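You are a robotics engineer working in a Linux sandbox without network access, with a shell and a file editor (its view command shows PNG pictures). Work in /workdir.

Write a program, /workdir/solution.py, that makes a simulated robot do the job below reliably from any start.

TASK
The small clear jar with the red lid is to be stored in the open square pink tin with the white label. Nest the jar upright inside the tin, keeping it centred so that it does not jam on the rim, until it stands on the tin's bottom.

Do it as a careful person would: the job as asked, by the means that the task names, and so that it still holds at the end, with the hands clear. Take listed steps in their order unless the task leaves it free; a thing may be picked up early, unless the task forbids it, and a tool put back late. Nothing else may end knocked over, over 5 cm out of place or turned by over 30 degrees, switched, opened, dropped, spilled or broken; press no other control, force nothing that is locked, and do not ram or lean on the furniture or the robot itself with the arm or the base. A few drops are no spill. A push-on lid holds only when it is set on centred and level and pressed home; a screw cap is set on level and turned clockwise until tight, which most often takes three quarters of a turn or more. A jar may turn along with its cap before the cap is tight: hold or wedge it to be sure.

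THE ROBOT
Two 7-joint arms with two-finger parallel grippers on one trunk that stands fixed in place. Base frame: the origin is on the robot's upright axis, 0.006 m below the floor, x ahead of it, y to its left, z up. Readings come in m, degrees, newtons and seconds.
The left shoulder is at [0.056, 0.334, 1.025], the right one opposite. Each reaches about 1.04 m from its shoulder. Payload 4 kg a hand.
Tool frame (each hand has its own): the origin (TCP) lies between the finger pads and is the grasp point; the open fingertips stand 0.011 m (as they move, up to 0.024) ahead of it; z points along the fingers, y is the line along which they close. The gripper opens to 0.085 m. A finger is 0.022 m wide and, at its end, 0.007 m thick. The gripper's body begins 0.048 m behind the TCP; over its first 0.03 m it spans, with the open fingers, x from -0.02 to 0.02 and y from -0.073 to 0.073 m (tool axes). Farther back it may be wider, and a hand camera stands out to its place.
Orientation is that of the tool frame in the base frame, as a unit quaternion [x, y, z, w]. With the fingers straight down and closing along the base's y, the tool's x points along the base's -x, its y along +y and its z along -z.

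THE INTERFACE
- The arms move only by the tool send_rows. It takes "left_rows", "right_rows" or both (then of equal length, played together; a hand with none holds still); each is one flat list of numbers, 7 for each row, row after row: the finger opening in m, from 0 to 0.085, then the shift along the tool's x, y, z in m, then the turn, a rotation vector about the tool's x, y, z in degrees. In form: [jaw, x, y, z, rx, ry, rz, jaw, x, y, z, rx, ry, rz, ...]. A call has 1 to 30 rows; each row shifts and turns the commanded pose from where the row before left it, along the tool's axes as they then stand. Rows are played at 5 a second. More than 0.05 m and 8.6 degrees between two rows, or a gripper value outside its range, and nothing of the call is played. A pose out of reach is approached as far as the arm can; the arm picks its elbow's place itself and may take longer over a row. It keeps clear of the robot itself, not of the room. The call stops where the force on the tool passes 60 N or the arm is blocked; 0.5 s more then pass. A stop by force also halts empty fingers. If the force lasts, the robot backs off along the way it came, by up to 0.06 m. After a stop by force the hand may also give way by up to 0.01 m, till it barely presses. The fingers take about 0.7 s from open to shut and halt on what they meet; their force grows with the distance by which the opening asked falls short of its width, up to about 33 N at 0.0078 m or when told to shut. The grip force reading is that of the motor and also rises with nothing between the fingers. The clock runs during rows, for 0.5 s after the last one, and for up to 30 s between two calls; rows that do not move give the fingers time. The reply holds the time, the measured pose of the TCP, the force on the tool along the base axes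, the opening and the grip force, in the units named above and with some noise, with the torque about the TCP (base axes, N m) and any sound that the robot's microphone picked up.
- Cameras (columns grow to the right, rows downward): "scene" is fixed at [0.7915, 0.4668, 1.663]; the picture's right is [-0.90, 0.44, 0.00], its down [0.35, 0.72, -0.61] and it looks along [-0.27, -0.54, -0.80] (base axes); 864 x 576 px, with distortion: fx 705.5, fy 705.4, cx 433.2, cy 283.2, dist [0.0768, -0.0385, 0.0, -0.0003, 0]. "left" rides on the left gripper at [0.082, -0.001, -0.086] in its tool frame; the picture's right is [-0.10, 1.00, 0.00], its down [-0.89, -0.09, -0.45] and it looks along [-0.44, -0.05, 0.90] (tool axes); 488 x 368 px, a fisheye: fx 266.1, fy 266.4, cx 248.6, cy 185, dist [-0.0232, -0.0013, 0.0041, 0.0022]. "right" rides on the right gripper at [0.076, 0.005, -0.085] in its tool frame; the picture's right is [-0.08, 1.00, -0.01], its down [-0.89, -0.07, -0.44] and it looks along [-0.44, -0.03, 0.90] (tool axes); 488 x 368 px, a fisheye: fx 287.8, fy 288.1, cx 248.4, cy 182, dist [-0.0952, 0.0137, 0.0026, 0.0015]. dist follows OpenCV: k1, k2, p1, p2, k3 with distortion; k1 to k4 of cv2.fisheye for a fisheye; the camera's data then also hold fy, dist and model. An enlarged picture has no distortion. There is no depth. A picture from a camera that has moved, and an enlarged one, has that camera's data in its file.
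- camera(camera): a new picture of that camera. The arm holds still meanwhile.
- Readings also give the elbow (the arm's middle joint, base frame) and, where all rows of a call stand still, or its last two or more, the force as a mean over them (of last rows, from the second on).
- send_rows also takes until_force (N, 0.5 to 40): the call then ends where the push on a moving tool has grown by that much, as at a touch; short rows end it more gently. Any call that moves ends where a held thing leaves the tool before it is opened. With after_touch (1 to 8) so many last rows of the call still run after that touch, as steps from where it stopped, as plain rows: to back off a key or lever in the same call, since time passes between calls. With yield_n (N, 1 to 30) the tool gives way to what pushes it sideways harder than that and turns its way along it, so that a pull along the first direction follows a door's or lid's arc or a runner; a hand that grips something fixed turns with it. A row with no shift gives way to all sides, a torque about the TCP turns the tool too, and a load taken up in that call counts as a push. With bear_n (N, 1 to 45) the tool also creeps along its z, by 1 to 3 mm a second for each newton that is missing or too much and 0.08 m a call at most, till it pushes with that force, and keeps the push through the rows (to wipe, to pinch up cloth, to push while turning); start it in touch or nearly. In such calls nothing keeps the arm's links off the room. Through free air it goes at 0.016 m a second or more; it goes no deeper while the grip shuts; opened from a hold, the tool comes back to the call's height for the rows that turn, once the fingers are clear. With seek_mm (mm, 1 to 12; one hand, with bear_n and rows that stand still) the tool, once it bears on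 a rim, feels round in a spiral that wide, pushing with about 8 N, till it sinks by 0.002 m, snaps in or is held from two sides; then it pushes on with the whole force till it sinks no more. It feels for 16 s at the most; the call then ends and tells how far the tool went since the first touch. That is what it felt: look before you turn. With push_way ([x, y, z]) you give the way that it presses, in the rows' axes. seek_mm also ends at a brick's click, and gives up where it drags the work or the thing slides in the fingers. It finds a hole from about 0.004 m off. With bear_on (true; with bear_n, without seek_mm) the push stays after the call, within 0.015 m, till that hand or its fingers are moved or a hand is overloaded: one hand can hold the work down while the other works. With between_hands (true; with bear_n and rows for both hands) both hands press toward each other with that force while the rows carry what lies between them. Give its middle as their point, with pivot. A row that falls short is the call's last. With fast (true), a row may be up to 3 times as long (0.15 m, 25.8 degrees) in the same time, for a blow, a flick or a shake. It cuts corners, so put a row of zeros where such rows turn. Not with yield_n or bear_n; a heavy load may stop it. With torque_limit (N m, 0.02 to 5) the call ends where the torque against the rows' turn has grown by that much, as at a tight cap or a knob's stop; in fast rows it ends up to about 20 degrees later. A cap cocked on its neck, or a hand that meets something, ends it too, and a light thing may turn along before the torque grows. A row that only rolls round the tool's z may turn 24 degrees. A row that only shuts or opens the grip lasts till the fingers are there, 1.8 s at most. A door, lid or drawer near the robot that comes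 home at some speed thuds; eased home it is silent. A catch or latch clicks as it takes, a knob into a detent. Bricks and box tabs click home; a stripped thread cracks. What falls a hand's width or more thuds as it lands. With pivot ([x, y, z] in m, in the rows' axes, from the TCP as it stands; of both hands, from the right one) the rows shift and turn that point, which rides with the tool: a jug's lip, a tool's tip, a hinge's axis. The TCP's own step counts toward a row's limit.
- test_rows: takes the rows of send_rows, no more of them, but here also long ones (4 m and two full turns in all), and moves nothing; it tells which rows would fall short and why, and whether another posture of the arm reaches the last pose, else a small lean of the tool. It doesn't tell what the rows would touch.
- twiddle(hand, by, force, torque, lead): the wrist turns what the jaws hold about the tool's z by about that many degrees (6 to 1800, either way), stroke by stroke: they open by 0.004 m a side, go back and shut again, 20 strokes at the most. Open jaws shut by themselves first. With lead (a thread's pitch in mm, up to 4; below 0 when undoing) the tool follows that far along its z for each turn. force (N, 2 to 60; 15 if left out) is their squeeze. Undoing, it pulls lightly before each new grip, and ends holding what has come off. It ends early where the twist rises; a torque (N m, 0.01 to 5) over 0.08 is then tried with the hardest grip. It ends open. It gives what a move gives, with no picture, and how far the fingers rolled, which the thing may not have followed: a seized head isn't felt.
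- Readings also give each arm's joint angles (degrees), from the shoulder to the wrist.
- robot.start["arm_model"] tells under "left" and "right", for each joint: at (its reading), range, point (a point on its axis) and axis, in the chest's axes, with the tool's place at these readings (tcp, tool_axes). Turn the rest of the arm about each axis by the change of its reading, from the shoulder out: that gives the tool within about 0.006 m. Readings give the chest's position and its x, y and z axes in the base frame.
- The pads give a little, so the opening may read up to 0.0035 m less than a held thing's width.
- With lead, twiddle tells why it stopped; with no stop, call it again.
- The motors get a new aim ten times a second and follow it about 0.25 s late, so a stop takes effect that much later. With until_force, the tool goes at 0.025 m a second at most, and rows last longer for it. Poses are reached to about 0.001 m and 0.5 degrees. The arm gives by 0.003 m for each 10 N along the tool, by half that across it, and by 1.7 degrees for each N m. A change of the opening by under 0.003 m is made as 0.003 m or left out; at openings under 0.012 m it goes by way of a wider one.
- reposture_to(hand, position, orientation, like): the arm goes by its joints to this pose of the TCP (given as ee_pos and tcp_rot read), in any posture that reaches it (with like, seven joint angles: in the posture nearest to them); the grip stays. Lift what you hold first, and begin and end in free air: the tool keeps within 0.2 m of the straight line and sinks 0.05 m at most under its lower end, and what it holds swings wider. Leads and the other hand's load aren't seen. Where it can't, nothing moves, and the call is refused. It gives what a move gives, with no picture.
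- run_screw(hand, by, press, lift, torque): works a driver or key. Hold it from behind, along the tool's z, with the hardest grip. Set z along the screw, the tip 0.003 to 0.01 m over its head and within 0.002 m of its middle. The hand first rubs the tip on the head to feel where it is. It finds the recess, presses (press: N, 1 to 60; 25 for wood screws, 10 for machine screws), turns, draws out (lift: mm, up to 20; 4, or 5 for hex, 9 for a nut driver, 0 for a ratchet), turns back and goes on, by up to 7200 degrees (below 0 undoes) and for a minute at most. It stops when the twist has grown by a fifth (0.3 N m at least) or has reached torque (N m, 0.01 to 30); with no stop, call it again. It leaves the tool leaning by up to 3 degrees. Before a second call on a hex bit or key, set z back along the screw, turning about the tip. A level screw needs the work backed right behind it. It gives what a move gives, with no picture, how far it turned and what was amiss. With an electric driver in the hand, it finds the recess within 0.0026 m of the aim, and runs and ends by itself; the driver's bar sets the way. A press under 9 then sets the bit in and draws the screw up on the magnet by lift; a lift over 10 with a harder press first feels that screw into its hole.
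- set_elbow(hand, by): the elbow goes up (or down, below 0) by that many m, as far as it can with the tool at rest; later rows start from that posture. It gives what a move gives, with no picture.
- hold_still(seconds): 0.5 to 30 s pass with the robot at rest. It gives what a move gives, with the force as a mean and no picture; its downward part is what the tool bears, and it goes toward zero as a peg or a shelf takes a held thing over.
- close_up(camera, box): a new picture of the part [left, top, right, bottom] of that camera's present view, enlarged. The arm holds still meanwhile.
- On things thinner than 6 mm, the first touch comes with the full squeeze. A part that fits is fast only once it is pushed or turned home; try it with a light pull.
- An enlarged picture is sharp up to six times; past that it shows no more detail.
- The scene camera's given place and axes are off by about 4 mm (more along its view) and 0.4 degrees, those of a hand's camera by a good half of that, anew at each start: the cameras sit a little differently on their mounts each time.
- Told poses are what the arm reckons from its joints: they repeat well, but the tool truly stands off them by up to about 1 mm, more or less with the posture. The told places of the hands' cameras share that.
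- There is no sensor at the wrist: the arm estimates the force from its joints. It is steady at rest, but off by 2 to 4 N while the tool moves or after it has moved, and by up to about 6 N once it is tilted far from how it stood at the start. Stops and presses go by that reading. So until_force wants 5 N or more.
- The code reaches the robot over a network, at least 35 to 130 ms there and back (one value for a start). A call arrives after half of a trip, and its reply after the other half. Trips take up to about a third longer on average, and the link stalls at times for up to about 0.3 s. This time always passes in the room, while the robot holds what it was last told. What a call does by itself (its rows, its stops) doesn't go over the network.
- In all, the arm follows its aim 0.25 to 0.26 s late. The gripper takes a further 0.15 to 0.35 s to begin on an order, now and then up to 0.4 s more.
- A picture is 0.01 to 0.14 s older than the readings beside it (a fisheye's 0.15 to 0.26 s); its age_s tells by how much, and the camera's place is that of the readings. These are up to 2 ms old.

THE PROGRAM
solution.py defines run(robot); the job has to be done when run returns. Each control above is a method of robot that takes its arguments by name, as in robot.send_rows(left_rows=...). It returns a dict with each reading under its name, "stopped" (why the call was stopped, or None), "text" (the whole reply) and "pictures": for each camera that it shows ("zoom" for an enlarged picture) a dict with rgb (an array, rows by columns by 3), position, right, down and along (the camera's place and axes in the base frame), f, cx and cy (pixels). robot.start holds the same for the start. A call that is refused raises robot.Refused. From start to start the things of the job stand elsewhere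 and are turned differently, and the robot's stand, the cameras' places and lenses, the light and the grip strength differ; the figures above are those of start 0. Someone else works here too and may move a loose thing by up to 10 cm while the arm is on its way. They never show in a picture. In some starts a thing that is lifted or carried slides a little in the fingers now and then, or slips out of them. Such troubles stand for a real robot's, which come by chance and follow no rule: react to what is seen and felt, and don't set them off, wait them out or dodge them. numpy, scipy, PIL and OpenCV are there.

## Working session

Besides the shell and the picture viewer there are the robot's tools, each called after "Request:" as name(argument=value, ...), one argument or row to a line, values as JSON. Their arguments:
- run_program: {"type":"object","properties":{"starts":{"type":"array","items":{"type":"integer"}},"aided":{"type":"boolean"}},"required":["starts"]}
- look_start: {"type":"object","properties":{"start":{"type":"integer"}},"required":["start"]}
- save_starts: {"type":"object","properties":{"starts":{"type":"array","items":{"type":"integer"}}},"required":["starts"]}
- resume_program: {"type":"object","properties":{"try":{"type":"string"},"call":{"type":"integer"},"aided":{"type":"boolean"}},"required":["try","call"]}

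Start 0 reads:
t: 0.0
left_ee_pos: [0.3969, 0.2329, 1.1408]
left_tcp_rot: [0.001, 1.0, 0.0, 0.001]
left_contact_force: [0.0, 0.0, 0.0]
left_moment: [0.0, 0.0, 0.0]
left_opening: 0.0851
left_grasp_force: 0.1
left_joint angles: [-43.0, 23.3, -88.2, 82.4, 23.5, 96.1, 137.7]
left_elbow: [0.17, 0.448, 1.414]
right_ee_pos: [0.3674, -0.0807, 1.187]
right_tcp_rot: [0.0, 1.0, 0.0, 0.001]
right_contact_force: [0.0, 0.0, 0.0]
right_moment: [0.0, 0.0, 0.0]
right_opening: 0.0851
right_grasp_force: 0.1
right_joint angles: [36.7, 12.0, -2.9, 67.0, 0.6, 100.9, 140.6]
right_elbow: [0.133, -0.2819, 1.4361]
chest position: [-0.0001, -0.0, 1.025]
chest axes: [[1.0, -0.0004, 0.0], [0.0004, 1.0, 0.0], [0.0, 0.0, 1.0]]
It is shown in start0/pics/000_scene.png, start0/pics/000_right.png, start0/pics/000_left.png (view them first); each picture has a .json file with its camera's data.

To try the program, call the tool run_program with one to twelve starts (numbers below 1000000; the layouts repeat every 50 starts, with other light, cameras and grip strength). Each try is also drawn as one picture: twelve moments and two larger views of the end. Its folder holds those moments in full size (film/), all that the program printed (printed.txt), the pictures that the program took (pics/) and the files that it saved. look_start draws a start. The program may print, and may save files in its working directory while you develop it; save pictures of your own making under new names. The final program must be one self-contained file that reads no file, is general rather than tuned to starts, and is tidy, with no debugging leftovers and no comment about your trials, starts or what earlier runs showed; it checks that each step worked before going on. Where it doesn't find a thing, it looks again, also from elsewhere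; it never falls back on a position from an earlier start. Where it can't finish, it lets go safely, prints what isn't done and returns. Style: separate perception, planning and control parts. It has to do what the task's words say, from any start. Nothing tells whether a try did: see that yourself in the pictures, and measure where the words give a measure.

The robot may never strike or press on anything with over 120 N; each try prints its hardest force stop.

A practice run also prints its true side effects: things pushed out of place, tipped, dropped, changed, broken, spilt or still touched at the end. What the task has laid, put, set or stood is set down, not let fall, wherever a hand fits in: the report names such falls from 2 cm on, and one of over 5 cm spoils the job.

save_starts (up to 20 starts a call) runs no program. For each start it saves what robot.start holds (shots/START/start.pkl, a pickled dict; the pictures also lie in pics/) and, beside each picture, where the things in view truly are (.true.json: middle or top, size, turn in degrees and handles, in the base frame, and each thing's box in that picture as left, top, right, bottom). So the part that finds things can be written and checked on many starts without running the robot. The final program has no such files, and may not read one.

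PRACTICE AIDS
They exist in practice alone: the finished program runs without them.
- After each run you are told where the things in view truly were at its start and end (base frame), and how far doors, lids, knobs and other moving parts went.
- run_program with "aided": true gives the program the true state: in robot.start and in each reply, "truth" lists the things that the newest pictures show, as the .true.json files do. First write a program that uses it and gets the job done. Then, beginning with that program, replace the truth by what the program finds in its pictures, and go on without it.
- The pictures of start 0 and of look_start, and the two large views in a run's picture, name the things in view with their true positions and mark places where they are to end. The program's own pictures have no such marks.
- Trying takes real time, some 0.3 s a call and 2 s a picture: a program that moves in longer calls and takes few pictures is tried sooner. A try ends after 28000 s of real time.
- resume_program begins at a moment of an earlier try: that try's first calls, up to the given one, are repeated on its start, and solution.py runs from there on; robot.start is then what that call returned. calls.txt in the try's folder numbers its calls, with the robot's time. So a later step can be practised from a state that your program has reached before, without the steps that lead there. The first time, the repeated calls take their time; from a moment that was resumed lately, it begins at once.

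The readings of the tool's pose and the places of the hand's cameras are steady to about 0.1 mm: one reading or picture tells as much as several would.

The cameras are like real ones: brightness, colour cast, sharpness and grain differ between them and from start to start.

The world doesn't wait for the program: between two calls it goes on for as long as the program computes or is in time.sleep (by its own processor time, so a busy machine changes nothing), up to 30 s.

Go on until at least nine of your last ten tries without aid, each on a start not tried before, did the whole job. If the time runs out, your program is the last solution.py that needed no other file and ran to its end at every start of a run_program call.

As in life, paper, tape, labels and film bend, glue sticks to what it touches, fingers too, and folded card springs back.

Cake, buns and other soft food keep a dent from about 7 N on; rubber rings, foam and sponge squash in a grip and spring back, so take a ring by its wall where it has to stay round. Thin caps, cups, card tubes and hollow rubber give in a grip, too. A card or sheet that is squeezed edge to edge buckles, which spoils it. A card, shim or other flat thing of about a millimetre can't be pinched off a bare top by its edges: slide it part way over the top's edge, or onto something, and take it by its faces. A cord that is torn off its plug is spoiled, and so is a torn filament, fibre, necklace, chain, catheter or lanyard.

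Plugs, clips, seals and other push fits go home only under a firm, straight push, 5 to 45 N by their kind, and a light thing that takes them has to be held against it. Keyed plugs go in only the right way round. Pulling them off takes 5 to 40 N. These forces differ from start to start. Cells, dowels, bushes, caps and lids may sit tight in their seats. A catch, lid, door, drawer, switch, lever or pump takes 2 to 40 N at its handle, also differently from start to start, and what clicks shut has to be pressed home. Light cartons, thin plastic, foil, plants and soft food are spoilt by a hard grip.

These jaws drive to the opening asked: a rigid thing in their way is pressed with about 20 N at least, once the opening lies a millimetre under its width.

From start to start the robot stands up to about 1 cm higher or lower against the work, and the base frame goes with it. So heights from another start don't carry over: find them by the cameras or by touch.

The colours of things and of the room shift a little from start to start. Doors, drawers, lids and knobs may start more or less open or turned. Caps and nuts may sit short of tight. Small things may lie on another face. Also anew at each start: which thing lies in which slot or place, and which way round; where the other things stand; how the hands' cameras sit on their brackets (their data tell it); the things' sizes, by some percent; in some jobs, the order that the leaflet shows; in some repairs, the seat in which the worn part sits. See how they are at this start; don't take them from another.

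```bash
cd /workdir; ls -laR . | head -50; cat start0/pics/*.json; nproc; python3 -V; pip list 2>/dev/null
```

```text
.:
total 16
drwxr-xr-x  4 agent agent 4096 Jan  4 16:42 .
drwxr-xr-x 22 root  root  4096 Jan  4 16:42 ..
drwxr-xr-x  2 agent agent 4096 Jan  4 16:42 pics
drwxr-xr-x  3 agent agent 4096 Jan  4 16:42 start0

./pics:
total 8
drwxr-xr-x 2 agent agent 4096 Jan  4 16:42 .
drwxr-xr-x 4 agent agent 4096 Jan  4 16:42 ..

./start0:
total 12
drwxr-xr-x 3 agent agent 4096 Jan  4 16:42 .
drwxr-xr-x 4 agent agent 4096 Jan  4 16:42 ..
drwxr-xr-x 2 agent agent 4096 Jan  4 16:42 pics

./start0/pics:
total 1036
drwxr-xr-x 2 agent agent   4096 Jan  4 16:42 .
drwxr-xr-x 3 agent agent   4096 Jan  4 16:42 ..
-rw-r--r-- 1 agent agent    276 Jan  1  1970 000_left.json
-rw-r--r-- 1 agent agent 242672 Jan  1  1970 000_left.png
-rw-r--r-- 1 agent agent    275 Jan  1  1970 000_right.json
-rw-r--r-- 1 agent agent 221571 Jan  1  1970 000_right.png
-rw-r--r-- 1 agent agent    271 Jan  1  1970 000_scene.json
-rw-r--r-- 1 agent agent 569164 Jan  1  1970 000_scene.png
{"position": [0.3148, 0.2329, 1.2263], "right": [0.1008, 0.9949, -0.0059], "down": [0.8908, -0.0876, 0.4458], "along": [0.443, -0.0501, -0.8951], "f": 266.1, "cx": 248.6, "cy": 185.0, "fy": 266.4, "dist": [-0.0232, -0.0013, 0.0041, 0.0022], "model": "fisheye", "age_s": 0.207}{"position": [0.2912, -0.0759, 1.2711], "right": [0.0776, 0.997, 0.0041], "down": [0.8941, -0.0715, 0.4421], "along": [0.4411, -0.0306, -0.8969], "f": 287.8, "cx": 248.4, "cy": 182.0, "fy": 288.1, "dist": [-0.0952, 0.0137, 0.0026, 0.0015], "model": "fisheye", "age_s": 0.185}{"position": [0.7915, 0.4668, 1.663], "right": [-0.899, 0.438, 0.0], "down": [0.3485, 0.7152, -0.6058], "along": [-0.2654, -0.5446, -0.7956], "f": 705.5, "cx": 433.2, "cy": 283.2, "fy":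 705.4, "dist": [0.0768, -0.0385, 0.0, -0.0003, 0], "model": "radial", "age_s": 0.055}2
Python 3.13.15
```

View /workdir/start0/pics/000_scene.png

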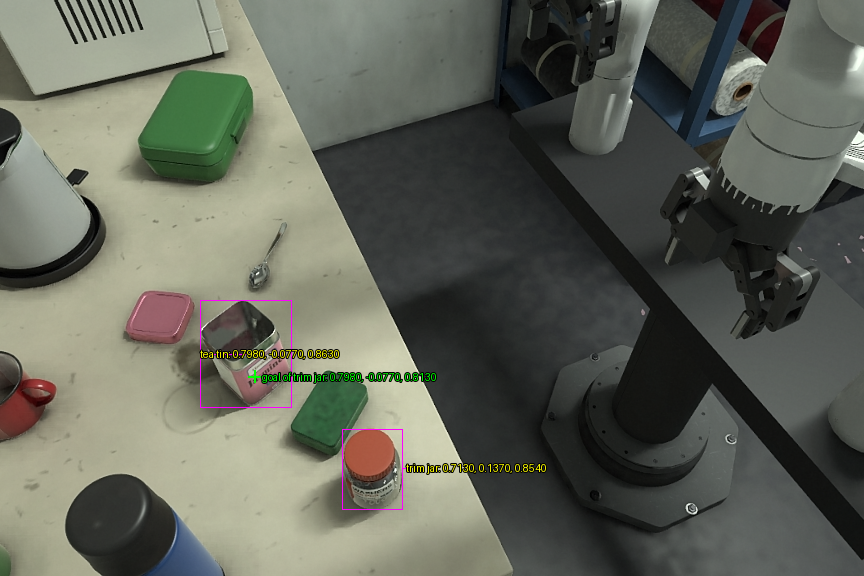

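View /workdir/start0/pics/000_right.png

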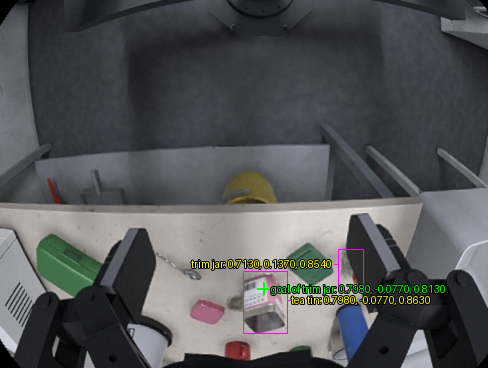

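View /workdir/start0/pics/000_left.png

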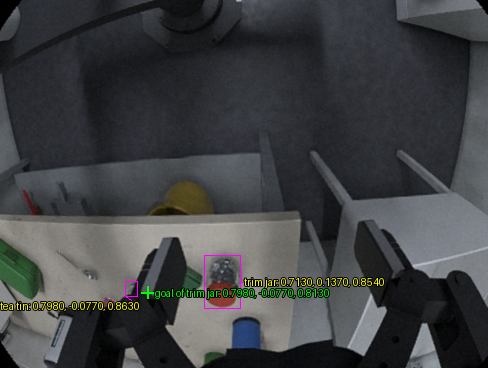

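Request:
save_starts(
  starts=[0,1,2,3,4,5,6,7,8,9,10,11,12,13,14,15,16,17,18,19],
)

```text
shots/0: start.pkl, pics/000_scene.true.json, pics/000_right.true.json, pics/000_left.true.json
shots/1: start.pkl, pics/000_scene.true.json, pics/000_right.true.json, pics/000_left.true.json
shots/2: start.pkl, pics/000_scene.true.json, pics/000_right.true.json, pics/000_left.true.json
shots/3: start.pkl, pics/000_scene.true.json, pics/000_right.true.json, pics/000_left.true.json
shots/4: start.pkl, pics/000_scene.true.json, pics/000_right.true.json, pics/000_left.true.json
shots/5: start.pkl, pics/000_scene.true.json, pics/000_right.true.json, pics/000_left.true.json
shots/6: start.pkl, pics/000_scene.true.json, pics/000_right.true.json, pics/000_left.true.json
shots/7: start.pkl, pics/000_scene.true.json, pics/000_right.true.json, pics/000_left.true.json
shots/8: start.pkl, pics/000_scene.true.json, pics/000_right.true.json, pics/000_left.true.json
shots/9: start.pkl, pics/000_scene.true.json, pics/000_right.true.json, pics/000_left.true.json
shots/10: start.pkl, pics/000_scene.true.json, pics/000_right.true.json, pics/000_left.true.json
shots/11: start.pkl, pics/000_scene.true.json, pics/000_right.true.json, pics/000_left.true.json
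shots/12: start.pkl, pics/000_scene.true.json, pics/000_right.true.json, pics/000_left.true.json
shots/13: start.pkl, pics/000_scene.true.json, pics/000_right.true.json, pics/000_left.true.json
shots/14: start.pkl, pics/000_scene.true.json, pics/000_right.true.json, pics/000_left.true.json
shots/15: start.pkl, pics/000_scene.true.json, pics/000_right.true.json, pics/000_left.true.json
shots/16: start.pkl, pics/000_scene.true.json, pics/000_right.true.json, pics/000_left.true.json
shots/17: start.pkl, pics/000_scene.true.json, pics/000_right.true.json, pics/000_left.true.json
shots/18: start.pkl, pics/000_scene.true.json, pics/000_right.true.json, pics/000_left.true.json
shots/19: start.pkl, pics/000_scene.true.json, pics/000_right.true.json, pics/000_left.true.json
```

```bash
cd /workdir; ls -R shots/0; cat shots/0/pics/*.true.json; python3 -c "
import pickle
d=pickle.load(open('shots/0/start.pkl','rb'))
for k,v in d.items():
    if k!='pictures': print(k,':',v)
for k,v in d['pictures'].items(): print(k,{a:(b if a!='rgb' else b.shape) for a,b in v.items()})
import cv2,scipy,numpy; print(cv2.__version__,scipy.__version__,numpy.__version__)
"
```

```text
shots/0:
pics
start.pkl

shots/0/pics:
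000_left.json
000_left.png
000_left.true.json
000_right.json
000_right.png
000_right.true.json
000_scene.json
000_scene.png
000_scene.true.json
{"time_s": 0.0, "things": [{"name": "trim jar", "centre": [0.713, 0.137, 0.854], "size": [0.068, 0.068, 0.095], "yaw": 152.0, "tilt": 0, "foot_top_z": [0.806, 0.901], "box": [204, 255, 240, 308]}, {"name": "tea tin", "centre": [0.798, -0.077, 0.863], "size": [0.074, 0.074, 0.113], "yaw": -159.0, "tilt": 0, "foot_top_z": [0.806, 0.919], "box": [125, 281, 137, 296]}]}{"time_s": 0.0, "things": [{"name": "trim jar", "centre": [0.713, 0.137, 0.854], "size": [0.068, 0.068, 0.095], "yaw": 152.0, "tilt": 0, "foot_top_z": [0.806, 0.901], "box": [338, 249, 363, 290]}, {"name": "tea tin", "centre": [0.798, -0.077, 0.863], "size": [0.074, 0.074, 0.113], "yaw": -159.0, "tilt": 0, "foot_top_z": [0.806, 0.919], "box": [243, 271, 287, 333]}]}{"time_s": 0.0, "things": [{"name": "trim jar", "centre": [0.713, 0.137, 0.854], "size": [0.068, 0.068, 0.095], "yaw": 152.0, "tilt": 0, "foot_top_z": [0.806, 0.901], "box": [342, 429, 402, 509]}, {"name": "tea tin", "centre": [0.798, -0.077, 0.863], "size": [0.074, 0.074, 0.113], "yaw": -159.0, "tilt": 0, "foot_top_z": [0.806, 0.919], "box": [200, 300, 291, 407]}]}stopped : None
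text : t: 0.0
left_ee_pos: [0.3969, 0.2329, 1.1408]
left_tcp_rot: [0.001, 1.0, 0.0, 0.001]
left_contact_force: [0.0, 0.0, 0.0]
left_moment: [0.0, 0.0, 0.0]
left_opening: 0.0851
left_grasp_force: 0.1
left_joint angles: [-43.0, 23.3, -88.2, 82.4, 23.5, 96.1, 137.7]
left_elbow: [0.17, 0.448, 1.414]
right_ee_pos: [0.3674, -0.0807, 1.187]
right_tcp_rot: [0.0, 1.0, 0.0, 0.001]
right_contact_force: [0.0, 0.0, 0.0]
right_moment: [0.0, 0.0, 0.0]
right_opening: 0.0851
right_grasp_force: 0.1
right_joint angles: [36.7, 12.0, -2.9, 67.0, 0.6, 100.9, 140.6]
right_elbow: [0.133, -0.2819, 1.4361]
chest position: [-0.0001, -0.0, 1.025]
chest axes: [[1.0, -0.0004, 0.0], [0.0004, 1.0, 0.0], [0.0, 0.0, 1.0]]
t : 0.0
left_ee_pos : [0.3969, 0.2329, 1.1408]
left_tcp_rot : [0.001, 1.0, 0.0, 0.001]
left_contact_force : [0.0, 0.0, 0.0]
left_moment : [0.0, 0.0, 0.0]
left_opening : 0.0851
left_grasp_force : 0.1
left_joint angles : [-43.0, 23.3, -88.2, 82.4, 23.5, 96.1, 137.7]
left_elbow : [0.17, 0.448, 1.414]
right_ee_pos : [0.3674, -0.0807, 1.187]
right_tcp_rot : [0.0, 1.0, 0.0, 0.001]
right_contact_force : [0.0, 0.0, 0.0]
right_moment : [0.0, 0.0, 0.0]
right_opening : 0.0851
right_grasp_force : 0.1
right_joint angles : [36.7, 12.0, -2.9, 67.0, 0.6, 100.9, 140.6]
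right_elbow : [0.133, -0.2819, 1.4361]
chest position : [-0.0001, -0.0, 1.025]
chest axes : [[1.0, -0.0004, 0.0], [0.0004, 1.0, 0.0], [0.0, 0.0, 1.0]]
arm_model : {'left': {'at': [-42.97, 23.31, -88.2, 82.45, 23.54, 96.15, 137.71], 'range': [[-175.0, 175.0], [-126.0, 126.0], [-175.0, 175.0], [2.0, 145.0], [-175.0, 175.0], [-117.0, 117.0], [-175.0, 175.0]], 'point': [[0.06, 0.33, -0.1284], [0.0563, 0.3339, 0.0], [0.1129, 0.3953, 0.1932], [0.1697, 0.448, 0.3889], [0.3186, 0.3042, 0.414], [0.3963, 0.2331, 0.4255], [0.3965, 0.233, 0.2581]], 'axis': [[0.0, 0.0, -1.0], [-0.6816, 0.7317, 0.0], [0.2896, 0.2697, 0.9184], [0.6502, 0.6487, -0.3955], [0.7344, -0.67, 0.1084], [0.6739, 0.7389, 0.0016], [0.002, 0.0003, -1.0]], 'slides': [False, False, False, False, False, False, False], 'tcp': [0.3968, 0.233, 0.116], 'tool_axes': [[-1.0, 0.0014, -0.002], [0.0014, 1.0, 0.0003], [0.002, 0.0003, -1.0]]}, 'right': {'at': [36.75, 12.01, -2.9, 67.01, 0.64, 100.91, 140.59], 'range': [[-175.0, 175.0], [-126.0, 126.0], [-175.0, 175.0], [2.0, 145.0], [-175.0, 175.0], [-117.0, 117.0], [-175.0, 175.0]], 'point': [[0.06, -0.33, -0.1284], [0.0632, -0.3343, 0.0], [0.1021, -0.3132, 0.2058], [0.1331, -0.2821, 0.4116], [0.287, -0.1472, 0.4514], [0.3672, -0.0809, 0.4717], [0.3673, -0.0807, 0.3042]], 'axis': [[0.0, 0.0, 1.0], [-0.5983, 0.8013, 0.0], [-0.1667, -0.1244, -0.9781], [-0.6372, 0.7707, 0.0105], [-0.7578, -0.624, -0.1907], [-0.6356, 0.7721, -0.0004], [-0.0014, -0.0006, 1.0]], 'slides': [False, False, False, False, False, False, False], 'tcp': [0.3675, -0.0806, 0.1622], 'tool_axes': [[-1.0, -0.0008, -0.0014], [-0.0008, 1.0, 0.0006], [0.0014, 0.0006, -1.0]]}}
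scene {'position': array([0.7915, 0.4668, 1.663 ]), 'right': array([-0.899,  0.438,  0.   ]), 'down': array([ 0.3485,  0.7152, -0.6058]), 'along': array([-0.2654, -0.5446, -0.7956]), 'f': 705.5, 'cx': 433.2, 'cy': 283.2, 'fy': 705.4, 'dist': array([ 0.0768, -0.0385,  0.    , -0.0003,  0.    ]), 'model': 'radial', 'age_s': 0.055, 'rgb': (576, 864, 3)}
right {'position': array([ 0.2912, -0.0759,  1.2711]), 'right': array([0.0776, 0.997 , 0.0041]), 'down': array([ 0.8941, -0.0715,  0.4421]), 'along': array([ 0.4411, -0.0306, -0.8969]), 'f': 287.8, 'cx': 248.4, 'cy': 182.0, 'fy': 288.1, 'dist': array([-0.0952,  0.0137,  0.0026,  0.0015]), 'model': 'fisheye', 'age_s': 0.185, 'rgb': (368, 488, 3)}
left {'position': array([0.3148, 0.2329, 1.2263]), 'right': array([ 0.1008,  0.9949, -0.0059]), 'down': array([ 0.8908, -0.0876,  0.4458]), 'along': array([ 0.443 , -0.0501, -0.8951]), 'f': 266.1, 'cx': 248.6, 'cy': 185.0, 'fy': 266.4, 'dist': array([-0.0232, -0.0013,  0.0041,  0.0022]), 'model': 'fisheye', 'age_s': 0.207, 'rgb': (368, 488, 3)}
4.12.0 1.16.1 2.3.5
```

Request:
save_starts(
  starts=[20,21,22,23,24,25,26,27,28,29],
)

```text
shots/20: start.pkl, pics/000_scene.true.json, pics/000_right.true.json, pics/000_left.true.json
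shots/21: start.pkl, pics/000_scene.true.json, pics/000_right.true.json, pics/000_left.true.json
shots/22: start.pkl, pics/000_scene.true.json, pics/000_right.true.json, pics/000_left.true.json
shots/23: start.pkl, pics/000_scene.true.json, pics/000_right.true.json, pics/000_left.true.json
shots/24: start.pkl, pics/000_scene.true.json, pics/000_right.true.json, pics/000_left.true.json
shots/25: start.pkl, pics/000_scene.true.json, pics/000_right.true.json, pics/000_left.true.json
shots/26: start.pkl, pics/000_scene.true.json, pics/000_right.true.json, pics/000_left.true.json
shots/27: start.pkl, pics/000_scene.true.json, pics/000_right.true.json, pics/000_left.true.json
shots/28: start.pkl, pics/000_scene.true.json, pics/000_right.true.json, pics/000_left.true.json
shots/29: start.pkl, pics/000_scene.true.json, pics/000_right.true.json, pics/000_left.true.json
```

```bash
cd /workdir; python3 -c "
import json,pickle,numpy as np,cv2
ims=[]
for s in range(30):
    t=json.load(open(f'shots/{s}/pics/000_scene.true.json'))
    d=pickle.load(open(f'shots/{s}/start.pkl','rb'))
    print(s,d['pictures']['scene']['position'],d['pictures']['scene']['f'],d['left_ee_pos'],d['right_ee_pos'])
    for x in t['things']: print('    ',x)
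    ims.append(cv2.resize(d['pictures']['scene']['rgb'][...,::-1],(576,384),interpolation=cv2.INTER_AREA))
for k in range(3):
    L=ims[k*9:k*9+9]
    cv2.imwrite(f'pics/m{k}.png',np.vstack([np.hstack(L[i*3:i*3+3]) for i in range(3)]))
"
```

```text
0 [0.7915 0.4668 1.663 ] 705.5 [0.3969, 0.2329, 1.1408] [0.3674, -0.0807, 1.187]
     {'name': 'trim jar', 'centre': [0.713, 0.137, 0.854], 'size': [0.068, 0.068, 0.095], 'yaw': 152.0, 'tilt': 0, 'foot_top_z': [0.806, 0.901], 'box': [342, 429, 402, 509]}
     {'name': 'tea tin', 'centre': [0.798, -0.077, 0.863], 'size': [0.074, 0.074, 0.113], 'yaw': -159.0, 'tilt': 0, 'foot_top_z': [0.806, 0.919], 'box': [200, 300, 291, 407]}
1 [ 0.246  -0.4114  1.6628] 769.6 [0.4325, 0.1556, 1.1377] [0.3199, -0.1978, 1.2146]
     {'name': 'trim jar', 'centre': [0.813, -0.038, 0.838], 'size': [0.068, 0.068, 0.095], 'yaw': 128.0, 'tilt': 0, 'foot_top_z': [0.79, 0.885], 'box': [488, 247, 540, 324]}
     {'name': 'tea tin', 'centre': [0.656, -0.146, 0.847], 'size': [0.074, 0.074, 0.113], 'yaw': -29.0, 'tilt': 0, 'foot_top_z': [0.79, 0.903], 'box': [466, 345, 545, 455]}
     {'name': 'sponge', 'centre': [0.692, 0.11, 0.807], 'corners': [[0.66, 0.153, 0.794], [0.64, 0.097, 0.808], [0.724, 0.067, 0.82], [0.744, 0.123, 0.794]], 'top_z': 0.822, 'box': [338, 261, 416, 327]}
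     {'name': 'flask cup', 'centre': [0.862, 0.192, 1.022], 'size': [0.074, 0.072, 0.066], 'yaw': -52.0, 'tilt': 0, 'foot_top_z': [0.989, 1.055], 'box': [386, 55, 441, 126]}
2 [ 0.9177 -0.4914  1.5255] 644.1 [0.4169, 0.1928, 1.1545] [0.4393, -0.1357, 1.1065]
     {'name': 'trim jar', 'centre': [0.582, 0.175, 0.85], 'size': [0.068, 0.068, 0.095], 'yaw': -136.0, 'tilt': 0, 'foot_top_z': [0.802, 0.897], 'box': [500, 245, 548, 316]}
     {'name': 'tea tin', 'centre': [0.76, -0.158, 0.859], 'size': [0.074, 0.074, 0.113], 'yaw': 44.0, 'tilt': 0, 'foot_top_z': [0.802, 0.915], 'box': [461, 443, 543, 559]}
     {'name': 'flask cup', 'centre': [0.738, 0.118, 1.034], 'size': [0.074, 0.072, 0.066], 'yaw': 54.0, 'tilt': 0, 'foot_top_z': [1.001, 1.067], 'box': [591, 212, 664, 290]}
     {'name': 'sponge', 'centre': [0.697, -0.062, 0.819], 'corners': [[0.646, -0.044, 0.806], [0.661, -0.102, 0.82], [0.748, -0.08, 0.832], [0.733, -0.022, 0.806]], 'top_z': 0.834, 'box': [456, 398, 542, 453]}
     {'name': 'vacuum flask', 'centre': [0.738, 0.118, 0.929], 'size': [0.076, 0.076, 0.253], 'yaw': 54.0, 'tilt': 0, 'foot_top_z': [0.802, 1.055], 'box': [565, 265, 653, 394]}
3 [0.4235 0.8882 1.771 ] 769.6 [0.3931, 0.2389, 1.1419] [0.446, -0.112, 1.1067]
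     {'name': 'trim jar', 'centre': [0.692, 0.193, 0.85], 'size': [0.068, 0.068, 0.095], 'yaw': -54.0, 'tilt': 0, 'foot_top_z': [0.803, 0.898], 'box': [375, 410, 421, 482]}
     {'name': 'tea tin', 'centre': [0.852, 0.003, 0.859], 'size': [0.074, 0.074, 0.113], 'yaw': -101.0, 'tilt': 0, 'foot_top_z': [0.803, 0.916], 'box': [312, 296, 372, 380]}
     {'name': 'sponge', 'centre': [0.697, 0.021, 0.819], 'corners': [[0.74, 0.055, 0.806], [0.65, 0.047, 0.806], [0.655, -0.012, 0.82], [0.744, -0.005, 0.832]], 'top_z': 0.834, 'box': [395, 356, 457, 402]}
4 [0.8968 0.4263 1.5792] 612.4 [0.3485, 0.1417, 1.1681] [0.4283, -0.1657, 1.1015]
     {'name': 'trim jar', 'centre': [0.782, 0.067, 0.845], 'size': [0.068, 0.068, 0.095], 'yaw': 145.0, 'tilt': 0, 'foot_top_z': [0.797, 0.892], 'box': [283, 438, 343, 520]}
     {'name': 'tea tin', 'centre': [0.722, -0.214, 0.854], 'size': [0.074, 0.074, 0.113], 'yaw': -167.0, 'tilt': 0, 'foot_top_z': [0.797, 0.91], 'box': [207, 267, 286, 363]}
     {'name': 'sponge', 'centre': [0.701, -0.009, 0.813], 'corners': [[0.67, 0.035, 0.8], [0.648, -0.021, 0.814], [0.732, -0.053, 0.826], [0.753, 0.002, 0.814]], 'top_z': 0.829, 'box': [298, 382, 374, 443]}
5 [ 0.7097 -0.5382  1.4222] 655.4 [0.2934, 0.2338, 1.2283] [0.3688, -0.0728, 1.1863]
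     {'name': 'trim jar', 'centre': [0.4, 0.223, 0.849], 'size': [0.068, 0.068, 0.095], 'yaw': 122.0, 'tilt': 0, 'foot_top_z': [0.802, 0.897], 'box': [582, 304, 635, 380]}
     {'name': 'tea tin', 'centre': [0.438, -0.202, 0.858], 'size': [0.074, 0.074, 0.113], 'yaw': 95.0, 'tilt': 0, 'foot_top_z': [0.802, 0.915], 'box': [395, 461, 491, 579]}
     {'name': 'flask cup', 'centre': [0.506, 0.147, 1.034], 'size': [0.074, 0.072, 0.066], 'yaw': -14.0, 'tilt': 0, 'foot_top_z': [1.001, 1.067], 'box': [645, 241, 722, 319]}
     {'name': 'vacuum flask', 'centre': [0.506, 0.147, 0.928], 'size': [0.076, 0.076, 0.253], 'yaw': -14.0, 'tilt': 0, 'foot_top_z': [0.802, 1.055], 'box': [619, 298, 712, 447]}
     {'name': 'sponge', 'centre': [0.351, 0.061, 0.818], 'corners': [[0.375, 0.109, 0.805], [0.297, 0.065, 0.805], [0.327, 0.013, 0.819], [0.404, 0.057, 0.831]], 'top_z': 0.833, 'box': [480, 372, 553, 426]}
     {'name': 'lid', 'centre': [0.552, -0.19, 0.811], 'size': [0.082, 0.082, 0.018], 'yaw': -55.0, 'tilt': 0, 'foot_top_z': [0.802, 0.82]}
6 [ 0.647  -0.5108  1.4995] 769.6 [0.3612, 0.2845, 1.1567] [0.3751, -0.0281, 1.1074]
     {'name': 'trim jar', 'centre': [0.732, 0.268, 0.851], 'size': [0.068, 0.068, 0.095], 'yaw': -97.0, 'tilt': 0, 'foot_top_z': [0.803, 0.898], 'box': [478, 284, 533, 367]}
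     {'name': 'tea tin', 'centre': [0.871, 0.015, 0.86], 'size': [0.074, 0.074, 0.113], 'yaw': -163.0, 'tilt': 0, 'foot_top_z': [0.803, 0.916], 'box': [603, 409, 713, 545]}
7 [ 0.6792 -0.5321  1.4472] 792.9 [0.3783, 0.261, 1.1861] [0.3716, -0.0602, 1.1691]
     {'name': 'trim jar', 'centre': [0.769, 0.286, 0.849], 'size': [0.068, 0.068, 0.095], 'yaw': 172.0, 'tilt': 0, 'foot_top_z': [0.802, 0.897], 'box': [550, 308, 611, 398]}
     {'name': 'tea tin', 'centre': [0.824, 0.062, 0.858], 'size': [0.074, 0.074, 0.113], 'yaw': 170.0, 'tilt': 0, 'foot_top_z': [0.802, 0.915], 'box': [596, 413, 696, 560]}
8 [ 0.7526 -0.3926  1.6207] 674.4 [0.3992, 0.2282, 1.1501] [0.4329, -0.1531, 1.1037]
     {'name': 'trim jar', 'centre': [0.539, 0.108, 0.847], 'size': [0.068, 0.068, 0.095], 'yaw': -69.0, 'tilt': 0, 'foot_top_z': [0.8, 0.895], 'box': [458, 279, 510, 353]}
     {'name': 'tea tin', 'centre': [0.695, -0.112, 0.856], 'size': [0.074, 0.074, 0.113], 'yaw': 138.0, 'tilt': 0, 'foot_top_z': [0.8, 0.913], 'box': [471, 451, 561, 563]}
     {'name': 'flask cup', 'centre': [0.739, 0.064, 1.032], 'size': [0.074, 0.072, 0.066], 'yaw': -42.0, 'tilt': 0, 'foot_top_z': [0.999, 1.065], 'box': [602, 284, 688, 374]}
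     {'name': 'sponge', 'centre': [0.646, -0.018, 0.816], 'corners': [[0.67, 0.03, 0.803], [0.592, -0.014, 0.803], [0.621, -0.066, 0.803], [0.699, -0.022, 0.817]], 'top_z': 0.831, 'box': [471, 405, 549, 464]}
     {'name': 'vacuum flask', 'centre': [0.739, 0.064, 0.926], 'size': [0.076, 0.076, 0.253], 'yaw': -42.0, 'tilt': 0, 'foot_top_z': [0.8, 1.053], 'box': [570, 332, 672, 453]}
9 [-0.1096 -1.1116  1.7837] 762.0 [0.3899, 0.2434, 1.1691] [0.3751, -0.031, 1.0992]
     {'name': 'trim jar', 'centre': [0.679, 0.316, 0.843], 'size': [0.068, 0.068, 0.095], 'yaw': -173.0, 'tilt': 0, 'foot_top_z': [0.796, 0.891], 'box': [392, 268, 420, 312]}
     {'name': 'tea tin', 'centre': [0.715, -0.132, 0.852], 'size': [0.074, 0.074, 0.113], 'yaw': 144.0, 'tilt': 0, 'foot_top_z': [0.796, 0.909], 'box': [510, 341, 551, 409]}
10 [0.809  0.4132 1.6408] 778.7 [0.3892, 0.2439, 1.1519] [0.3607, -0.105, 1.1977]
     {'name': 'trim jar', 'centre': [0.567, 0.147, 0.838], 'size': [0.068, 0.068, 0.095], 'yaw': -176.0, 'tilt': 0, 'foot_top_z': [0.791, 0.886], 'box': [449, 495, 517, 587]}
     {'name': 'tea tin', 'centre': [0.795, -0.142, 0.847], 'size': [0.074, 0.074, 0.113], 'yaw': 142.0, 'tilt': 0, 'foot_top_z': [0.791, 0.904], 'box': [127, 375, 227, 486]}
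     {'name': 'flask cup', 'centre': [0.618, 0.28, 1.023], 'size': [0.074, 0.072, 0.066], 'yaw': 22.0, 'tilt': 0, 'foot_top_z': [0.99, 1.056], 'box': [495, 556, 592, 603]}
     {'name': 'vacuum flask', 'centre': [0.618, 0.28, 0.917], 'size': [0.076, 0.076, 0.253], 'yaw': 22.0, 'tilt': 0, 'foot_top_z': [0.791, 1.044]}
11 [ 0.5575 -0.617   1.4394] 800.8 [0.4165, 0.1949, 1.1278] [0.3541, -0.127, 1.1645]
     {'name': 'trim jar', 'centre': [0.768, 0.193, 0.845], 'size': [0.068, 0.068, 0.095], 'yaw': -149.0, 'tilt': 0, 'foot_top_z': [0.798, 0.893], 'box': [592, 283, 652, 373]}
     {'name': 'tea tin', 'centre': [0.751, -0.095, 0.854], 'size': [0.074, 0.074, 0.113], 'yaw': -60.0, 'tilt': 0, 'foot_top_z': [0.798, 0.911], 'box': [603, 422, 724, 580]}
12 [0.7152 0.6029 1.5731] 562.1 [0.3978, 0.2304, 1.1501] [0.3606, -0.1079, 1.1482]
     {'name': 'trim jar', 'centre': [0.725, 0.236, 0.84], 'size': [0.068, 0.068, 0.095], 'yaw': 69.0, 'tilt': 0, 'foot_top_z': [0.793, 0.888], 'box': [302, 444, 357, 521]}
     {'name': 'tea tin', 'centre': [0.736, -0.204, 0.849], 'size': [0.074, 0.074, 0.113], 'yaw': 99.0, 'tilt': 0, 'foot_top_z': [0.793, 0.906], 'box': [251, 227, 308, 303]}
13 [0.5653 0.6222 1.6066] 769.6 [0.3743, 0.2668, 1.1892] [0.3592, -0.1135, 1.2044]
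     {'name': 'trim jar', 'centre': [0.837, 0.178, 0.854], 'size': [0.068, 0.068, 0.095], 'yaw': 168.0, 'tilt': 0, 'foot_top_z': [0.806, 0.901], 'box': [159, 457, 235, 553]}
     {'name': 'tea tin', 'centre': [0.721, -0.06, 0.863], 'size': [0.074, 0.074, 0.113], 'yaw': -129.0, 'tilt': 0, 'foot_top_z': [0.806, 0.919], 'box': [289, 287, 368, 398]}
14 [0.251  0.5751 1.5752] 777.3 [0.3776, 0.2629, 1.1458] [0.3623, -0.0986, 1.1511]
     {'name': 'trim jar', 'centre': [0.794, 0.258, 0.849], 'size': [0.068, 0.068, 0.095], 'yaw': 81.0, 'tilt': 0, 'foot_top_z': [0.802, 0.897], 'box': [191, 428, 262, 524]}
     {'name': 'tea tin', 'centre': [0.674, -0.061, 0.858], 'size': [0.074, 0.074, 0.113], 'yaw': -98.0, 'tilt': 0, 'foot_top_z': [0.802, 0.915], 'box': [436, 302, 509, 412]}
15 [0.4833 0.5047 1.6217] 735.4 [0.3914, 0.2427, 1.1725] [0.3457, -0.1498, 1.1781]
     {'name': 'trim jar', 'centre': [0.526, 0.116, 0.84], 'size': [0.068, 0.068, 0.095], 'yaw': 44.0, 'tilt': 0, 'foot_top_z': [0.793, 0.888], 'box': [409, 442, 470, 529]}
     {'name': 'tea tin', 'centre': [0.815, -0.111, 0.849], 'size': [0.074, 0.074, 0.113], 'yaw': -101.0, 'tilt': 0, 'foot_top_z': [0.793, 0.906], 'box': [201, 260, 285, 360]}
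     {'name': 'flask cup', 'centre': [0.666, 0.346, 1.025], 'size': [0.074, 0.072, 0.066], 'yaw': 25.0, 'tilt': 0, 'foot_top_z': [0.992, 1.058]}
     {'name': 'vacuum flask', 'centre': [0.666, 0.346, 0.919], 'size': [0.076, 0.076, 0.253], 'yaw': 25.0, 'tilt': 0, 'foot_top_z': [0.793, 1.046]}
16 [1.1314 0.313  1.5486] 558.2 [0.3506, 0.1362, 1.1938] [0.329, -0.1816, 1.2229]
     {'name': 'trim jar', 'centre': [0.853, 0.045, 0.856], 'size': [0.068, 0.068, 0.095], 'yaw': -154.0, 'tilt': 0, 'foot_top_z': [0.809, 0.904], 'box': [367, 437, 421, 519]}
     {'name': 'tea tin', 'centre': [0.767, -0.346, 0.865], 'size': [0.074, 0.074, 0.113], 'yaw': -168.0, 'tilt': 0, 'foot_top_z': [0.809, 0.922], 'box': [212, 268, 283, 351]}
17 [ 0.8879 -0.3691  1.5968] 596.3 [0.3642, 0.2806, 1.1866] [0.3681, -0.0806, 1.1747]
     {'name': 'trim jar', 'centre': [0.725, 0.254, 0.84], 'size': [0.068, 0.068, 0.095], 'yaw': 151.0, 'tilt': 0, 'foot_top_z': [0.792, 0.887], 'box': [577, 314, 628, 381]}
     {'name': 'tea tin', 'centre': [0.833, -0.033, 0.849], 'size': [0.074, 0.074, 0.113], 'yaw': -179.0, 'tilt': 0, 'foot_top_z': [0.792, 0.905], 'box': [532, 476, 622, 588]}
18 [ 0.6123 -0.4783  1.6978] 792.9 [0.3355, 0.1698, 1.184] [0.3691, -0.0731, 1.1395]
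     {'name': 'trim jar', 'centre': [0.864, 0.249, 0.85], 'size': [0.068, 0.068, 0.095], 'yaw': -90.0, 'tilt': 0, 'foot_top_z': [0.802, 0.897], 'box': [579, 187, 637, 265]}
     {'name': 'tea tin', 'centre': [0.812, -0.096, 0.859], 'size': [0.074, 0.074, 0.113], 'yaw': -42.0, 'tilt': 0, 'foot_top_z': [0.802, 0.915], 'box': [555, 393, 659, 517]}
19 [0.7402 0.5503 1.5918] 717.9 [0.3424, 0.1555, 1.2011] [0.4373, -0.1422, 1.1226]
     {'name': 'trim jar', 'centre': [0.684, 0.16, 0.841], 'size': [0.068, 0.068, 0.095], 'yaw': -85.0, 'tilt': 0, 'foot_top_z': [0.794, 0.889], 'box': [349, 461, 412, 552]}
     {'name': 'tea tin', 'centre': [0.802, -0.133, 0.85], 'size': [0.074, 0.074, 0.113], 'yaw': 145.0, 'tilt': 0, 'foot_top_z': [0.794, 0.907], 'box': [192, 286, 280, 389]}
20 [ 0.4305 -0.8448  1.7971] 792.9 [0.3226, 0.1941, 1.201] [0.3696, -0.0693, 1.1625]
     {'name': 'trim jar', 'centre': [0.783, 0.283, 0.843], 'size': [0.068, 0.068, 0.095], 'yaw': 65.0, 'tilt': 0, 'foot_top_z': [0.795, 0.89], 'box': [416, 225, 452, 282]}
     {'name': 'tea tin', 'centre': [0.796, -0.138, 0.852], 'size': [0.074, 0.074, 0.113], 'yaw': -76.0, 'tilt': 0, 'foot_top_z': [0.795, 0.908], 'box': [490, 365, 556, 459]}
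21 [0.828  0.46   1.9248] 769.6 [0.3417, 0.1576, 1.1773] [0.3606, -0.106, 1.1951]
     {'name': 'trim jar', 'centre': [0.362, 0.16, 0.854], 'size': [0.068, 0.068, 0.095], 'yaw': -139.0, 'tilt': 0, 'foot_top_z': [0.806, 0.901], 'box': [471, 400, 519, 464]}
     {'name': 'tea tin', 'centre': [0.49, -0.162, 0.863], 'size': [0.074, 0.074, 0.113], 'yaw': 140.0, 'tilt': 0, 'foot_top_z': [0.806, 0.919], 'box': [264, 320, 321, 399]}
     {'name': 'flask cup', 'centre': [0.518, 0.09, 1.038], 'size': [0.074, 0.072, 0.066], 'yaw': -12.0, 'tilt': 0, 'foot_top_z': [1.005, 1.071], 'box': [356, 378, 414, 450]}
     {'name': 'vacuum flask', 'centre': [0.518, 0.09, 0.933], 'size': [0.076, 0.076, 0.253], 'yaw': -12.0, 'tilt': 0, 'foot_top_z': [0.806, 1.059], 'box': [358, 423, 417, 509]}
     {'name': 'sponge', 'centre': [0.414, 0.025, 0.823], 'corners': [[0.444, 0.07, 0.81], [0.361, 0.036, 0.81], [0.384, -0.02, 0.824], [0.467, 0.015, 0.836]], 'top_z': 0.838, 'box': [398, 377, 437, 444]}
22 [0.1113 0.884  1.635 ] 785.1 [0.4162, 0.1941, 1.1048] [0.3551, -0.1224, 1.1586]
     {'name': 'trim jar', 'centre': [0.892, 0.114, 0.849], 'size': [0.068, 0.068, 0.095], 'yaw': -107.0, 'tilt': 0, 'foot_top_z': [0.801, 0.896], 'box': [299, 353, 343, 419]}
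     {'name': 'tea tin', 'centre': [0.675, 0.055, 0.858], 'size': [0.074, 0.074, 0.113], 'yaw': -107.0, 'tilt': 0, 'foot_top_z': [0.801, 0.914], 'box': [418, 363, 478, 456]}
     {'name': 'sponge', 'centre': [0.745, 0.248, 0.817], 'corners': [[0.732, 0.301, 0.804], [0.692, 0.256, 0.804], [0.758, 0.196, 0.818], [0.798, 0.241, 0.804]], 'top_z': 0.833, 'box': [310, 449, 361, 514]}
23 [ 0.3285 -0.5576  1.429 ] 777.3 [0.4262, 0.1729, 1.1013] [0.3549, -0.1253, 1.1557]
     {'name': 'trim jar', 'centre': [0.746, 0.057, 0.845], 'size': [0.068, 0.068, 0.095], 'yaw': 59.0, 'tilt': 0, 'foot_top_z': [0.797, 0.892], 'box': [483, 343, 543, 436]}
     {'name': 'tea tin', 'centre': [0.608, -0.031, 0.854], 'size': [0.074, 0.074, 0.113], 'yaw': -76.0, 'tilt': 0, 'foot_top_z': [0.797, 0.91], 'box': [397, 394, 491, 540]}
     {'name': 'sponge', 'centre': [0.631, 0.101, 0.814], 'corners': [[0.591, 0.137, 0.801], [0.583, 0.077, 0.801], [0.672, 0.066, 0.814], [0.68, 0.126, 0.801]], 'top_z': 0.829, 'box': [366, 381, 447, 447]}
     {'name': 'flask cup', 'centre': [0.837, 0.109, 1.029], 'size': [0.074, 0.072, 0.066], 'yaw': -6.0, 'tilt': 0, 'foot_top_z': [0.996, 1.062], 'box': [534, 182, 602, 259]}
24 [0.6358 0.5902 1.399 ] 684.1 [0.3142, 0.2074, 1.2209] [0.441, -0.1308, 1.1271]
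     {'name': 'trim jar', 'centre': [0.485, 0.125, 0.839], 'size': [0.068, 0.068, 0.095], 'yaw': -97.0, 'tilt': 0, 'foot_top_z': [0.791, 0.886], 'box': [355, 453, 423, 563]}
     {'name': 'tea tin', 'centre': [0.498, -0.123, 0.848], 'size': [0.074, 0.074, 0.113], 'yaw': 109.0, 'tilt': 0, 'foot_top_z': [0.791, 0.904], 'box': [268, 312, 351, 426]}
     {'name': 'sponge', 'centre': [0.55, -0.001, 0.807], 'corners': [[0.535, 0.05, 0.794], [0.497, 0.004, 0.808], [0.566, -0.053, 0.82], [0.604, -0.007, 0.794]], 'top_z': 0.823, 'box': [252, 432, 347, 503]}
     {'name': 'flask cup', 'centre': [0.646, 0.223, 1.023], 'size': [0.074, 0.072, 0.066], 'yaw': 4.0, 'tilt': 0, 'foot_top_z': [0.99, 1.056], 'box': [145, 439, 271, 583]}
     {'name': 'teaspoon', 'centre': [0.608, -0.216, 0.798], 'size': [0.14, 0.029, 0.014], 'yaw': -18.0, 'tilt': 0, 'foot_top_z': [0.791, 0.805], 'handles': [[0.589, -0.21, 0.798]], 'box': [165, 375, 271, 391]}
     {'name': 'lid', 'centre': [0.734, -0.132, 0.8], 'size': [0.082, 0.082, 0.018], 'yaw': 48.0, 'tilt': 0, 'foot_top_z': [0.791, 0.809], 'box': [77, 419, 167, 481]}
25 [ 0.6387 -0.4158  1.5672] 785.1 [0.423, 0.1801, 1.1514] [0.3484, -0.1434, 1.1938]
     {'name': 'trim jar', 'centre': [0.487, 0.089, 0.847], 'size': [0.068, 0.068, 0.095], 'yaw': 130.0, 'tilt': 0, 'foot_top_z': [0.8, 0.895], 'box': [507, 301, 572, 394]}
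     {'name': 'tea tin', 'centre': [0.549, -0.094, 0.856], 'size': [0.074, 0.074, 0.113], 'yaw': 123.0, 'tilt': 0, 'foot_top_z': [0.8, 0.913], 'box': [477, 441, 572, 570]}
     {'name': 'flask cup', 'centre': [0.652, 0.01, 1.032], 'size': [0.074, 0.072, 0.066], 'yaw': -23.0, 'tilt': 0, 'foot_top_z': [0.999, 1.065], 'box': [653, 313, 765, 430]}
     {'name': 'vacuum flask', 'centre': [0.652, 0.01, 0.926], 'size': [0.076, 0.076, 0.253], 'yaw': -23.0, 'tilt': 0, 'foot_top_z': [0.8, 1.053], 'box': [612, 375, 743, 529]}
     {'name': 'sponge', 'centre': [0.433, -0.141, 0.816], 'corners': [[0.395, -0.103, 0.803], [0.383, -0.161, 0.803], [0.471, -0.18, 0.817], [0.483, -0.121, 0.803]], 'top_z': 0.832, 'box': [337, 452, 446, 565]}
26 [0.6736 0.8481 1.715 ] 769.6 [0.3049, 0.5805, 1.1896] [0.3424, -0.1558, 1.1638]
     {'name': 'trim jar', 'centre': [0.837, 0.151, 0.844], 'size': [0.068, 0.068, 0.095], 'yaw': 176.0, 'tilt': 0, 'foot_top_z': [0.796, 0.891], 'box': [106, 448, 174, 531]}
     {'name': 'tea tin', 'centre': [0.679, -0.2, 0.853], 'size': [0.074, 0.074, 0.113], 'yaw': -2.0, 'tilt': 0, 'foot_top_z': [0.796, 0.909], 'box': [200, 251, 258, 334]}
27 [ 0.7402 -0.8145  1.6318] 769.6 [0.3998, 0.2267, 1.159] [0.455, -0.0648, 1.1008]
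     {'name': 'trim jar', 'centre': [0.698, 0.197, 0.844], 'size': [0.068, 0.068, 0.095], 'yaw': 164.0, 'tilt': 0, 'foot_top_z': [0.796, 0.891], 'box': [487, 294, 530, 360]}
     {'name': 'tea tin', 'centre': [0.75, -0.027, 0.853], 'size': [0.074, 0.074, 0.113], 'yaw': -31.0, 'tilt': 0, 'foot_top_z': [0.796, 0.909], 'box': [497, 370, 570, 476]}
28 [ 0.1503 -0.9523  2.2263] 762.0 [0.4203, 0.1873, 1.157] [0.3494, -0.1381, 1.1554]
     {'name': 'trim jar', 'centre': [0.831, 0.16, 0.838], 'size': [0.068, 0.068, 0.095], 'yaw': 175.0, 'tilt': 0, 'foot_top_z': [0.79, 0.885], 'box': [466, 230, 493, 274]}
     {'name': 'tea tin', 'centre': [0.655, -0.222, 0.847], 'size': [0.074, 0.074, 0.113], 'yaw': -66.0, 'tilt': 0, 'foot_top_z': [0.79, 0.903], 'box': [474, 360, 520, 426]}
29 [0.982  0.7292 1.6963] 800.8 [0.3891, 0.2447, 1.1399] [0.4212, -0.1848, 1.1575]
     {'name': 'trim jar', 'centre': [0.574, 0.132, 0.849], 'size': [0.068, 0.068, 0.095], 'yaw': 80.0, 'tilt': 0, 'foot_top_z': [0.802, 0.897], 'box': [392, 401, 443, 481]}
     {'name': 'tea tin', 'centre': [0.608, -0.135, 0.858], 'size': [0.074, 0.074, 0.113], 'yaw': 81.0, 'tilt': 0, 'foot_top_z': [0.802, 0.915], 'box': [266, 293, 331, 387]}
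     {'name': 'flask cup', 'centre': [0.766, -0.009, 1.034], 'size': [0.074, 0.072, 0.066], 'yaw': 52.0, 'tilt': 0, 'foot_top_z': [1.001, 1.067], 'box': [184, 305, 254, 383]}
     {'name': 'sponge', 'centre': [0.575, -0.015, 0.818], 'corners': [[0.611, 0.024, 0.805], [0.524, 0.003, 0.805], [0.538, -0.055, 0.805], [0.625, -0.034, 0.819]], 'top_z': 0.834, 'box': [323, 361, 395, 427]}
     {'name': 'teaspoon', 'centre': [0.567, -0.411, 0.809], 'size': [0.14, 0.029, 0.014], 'yaw': 30.0, 'tilt': 0, 'foot_top_z': [0.802, 0.816], 'handles': [[0.55, -0.42, 0.809]], 'box': [223, 250, 271, 290]}
```

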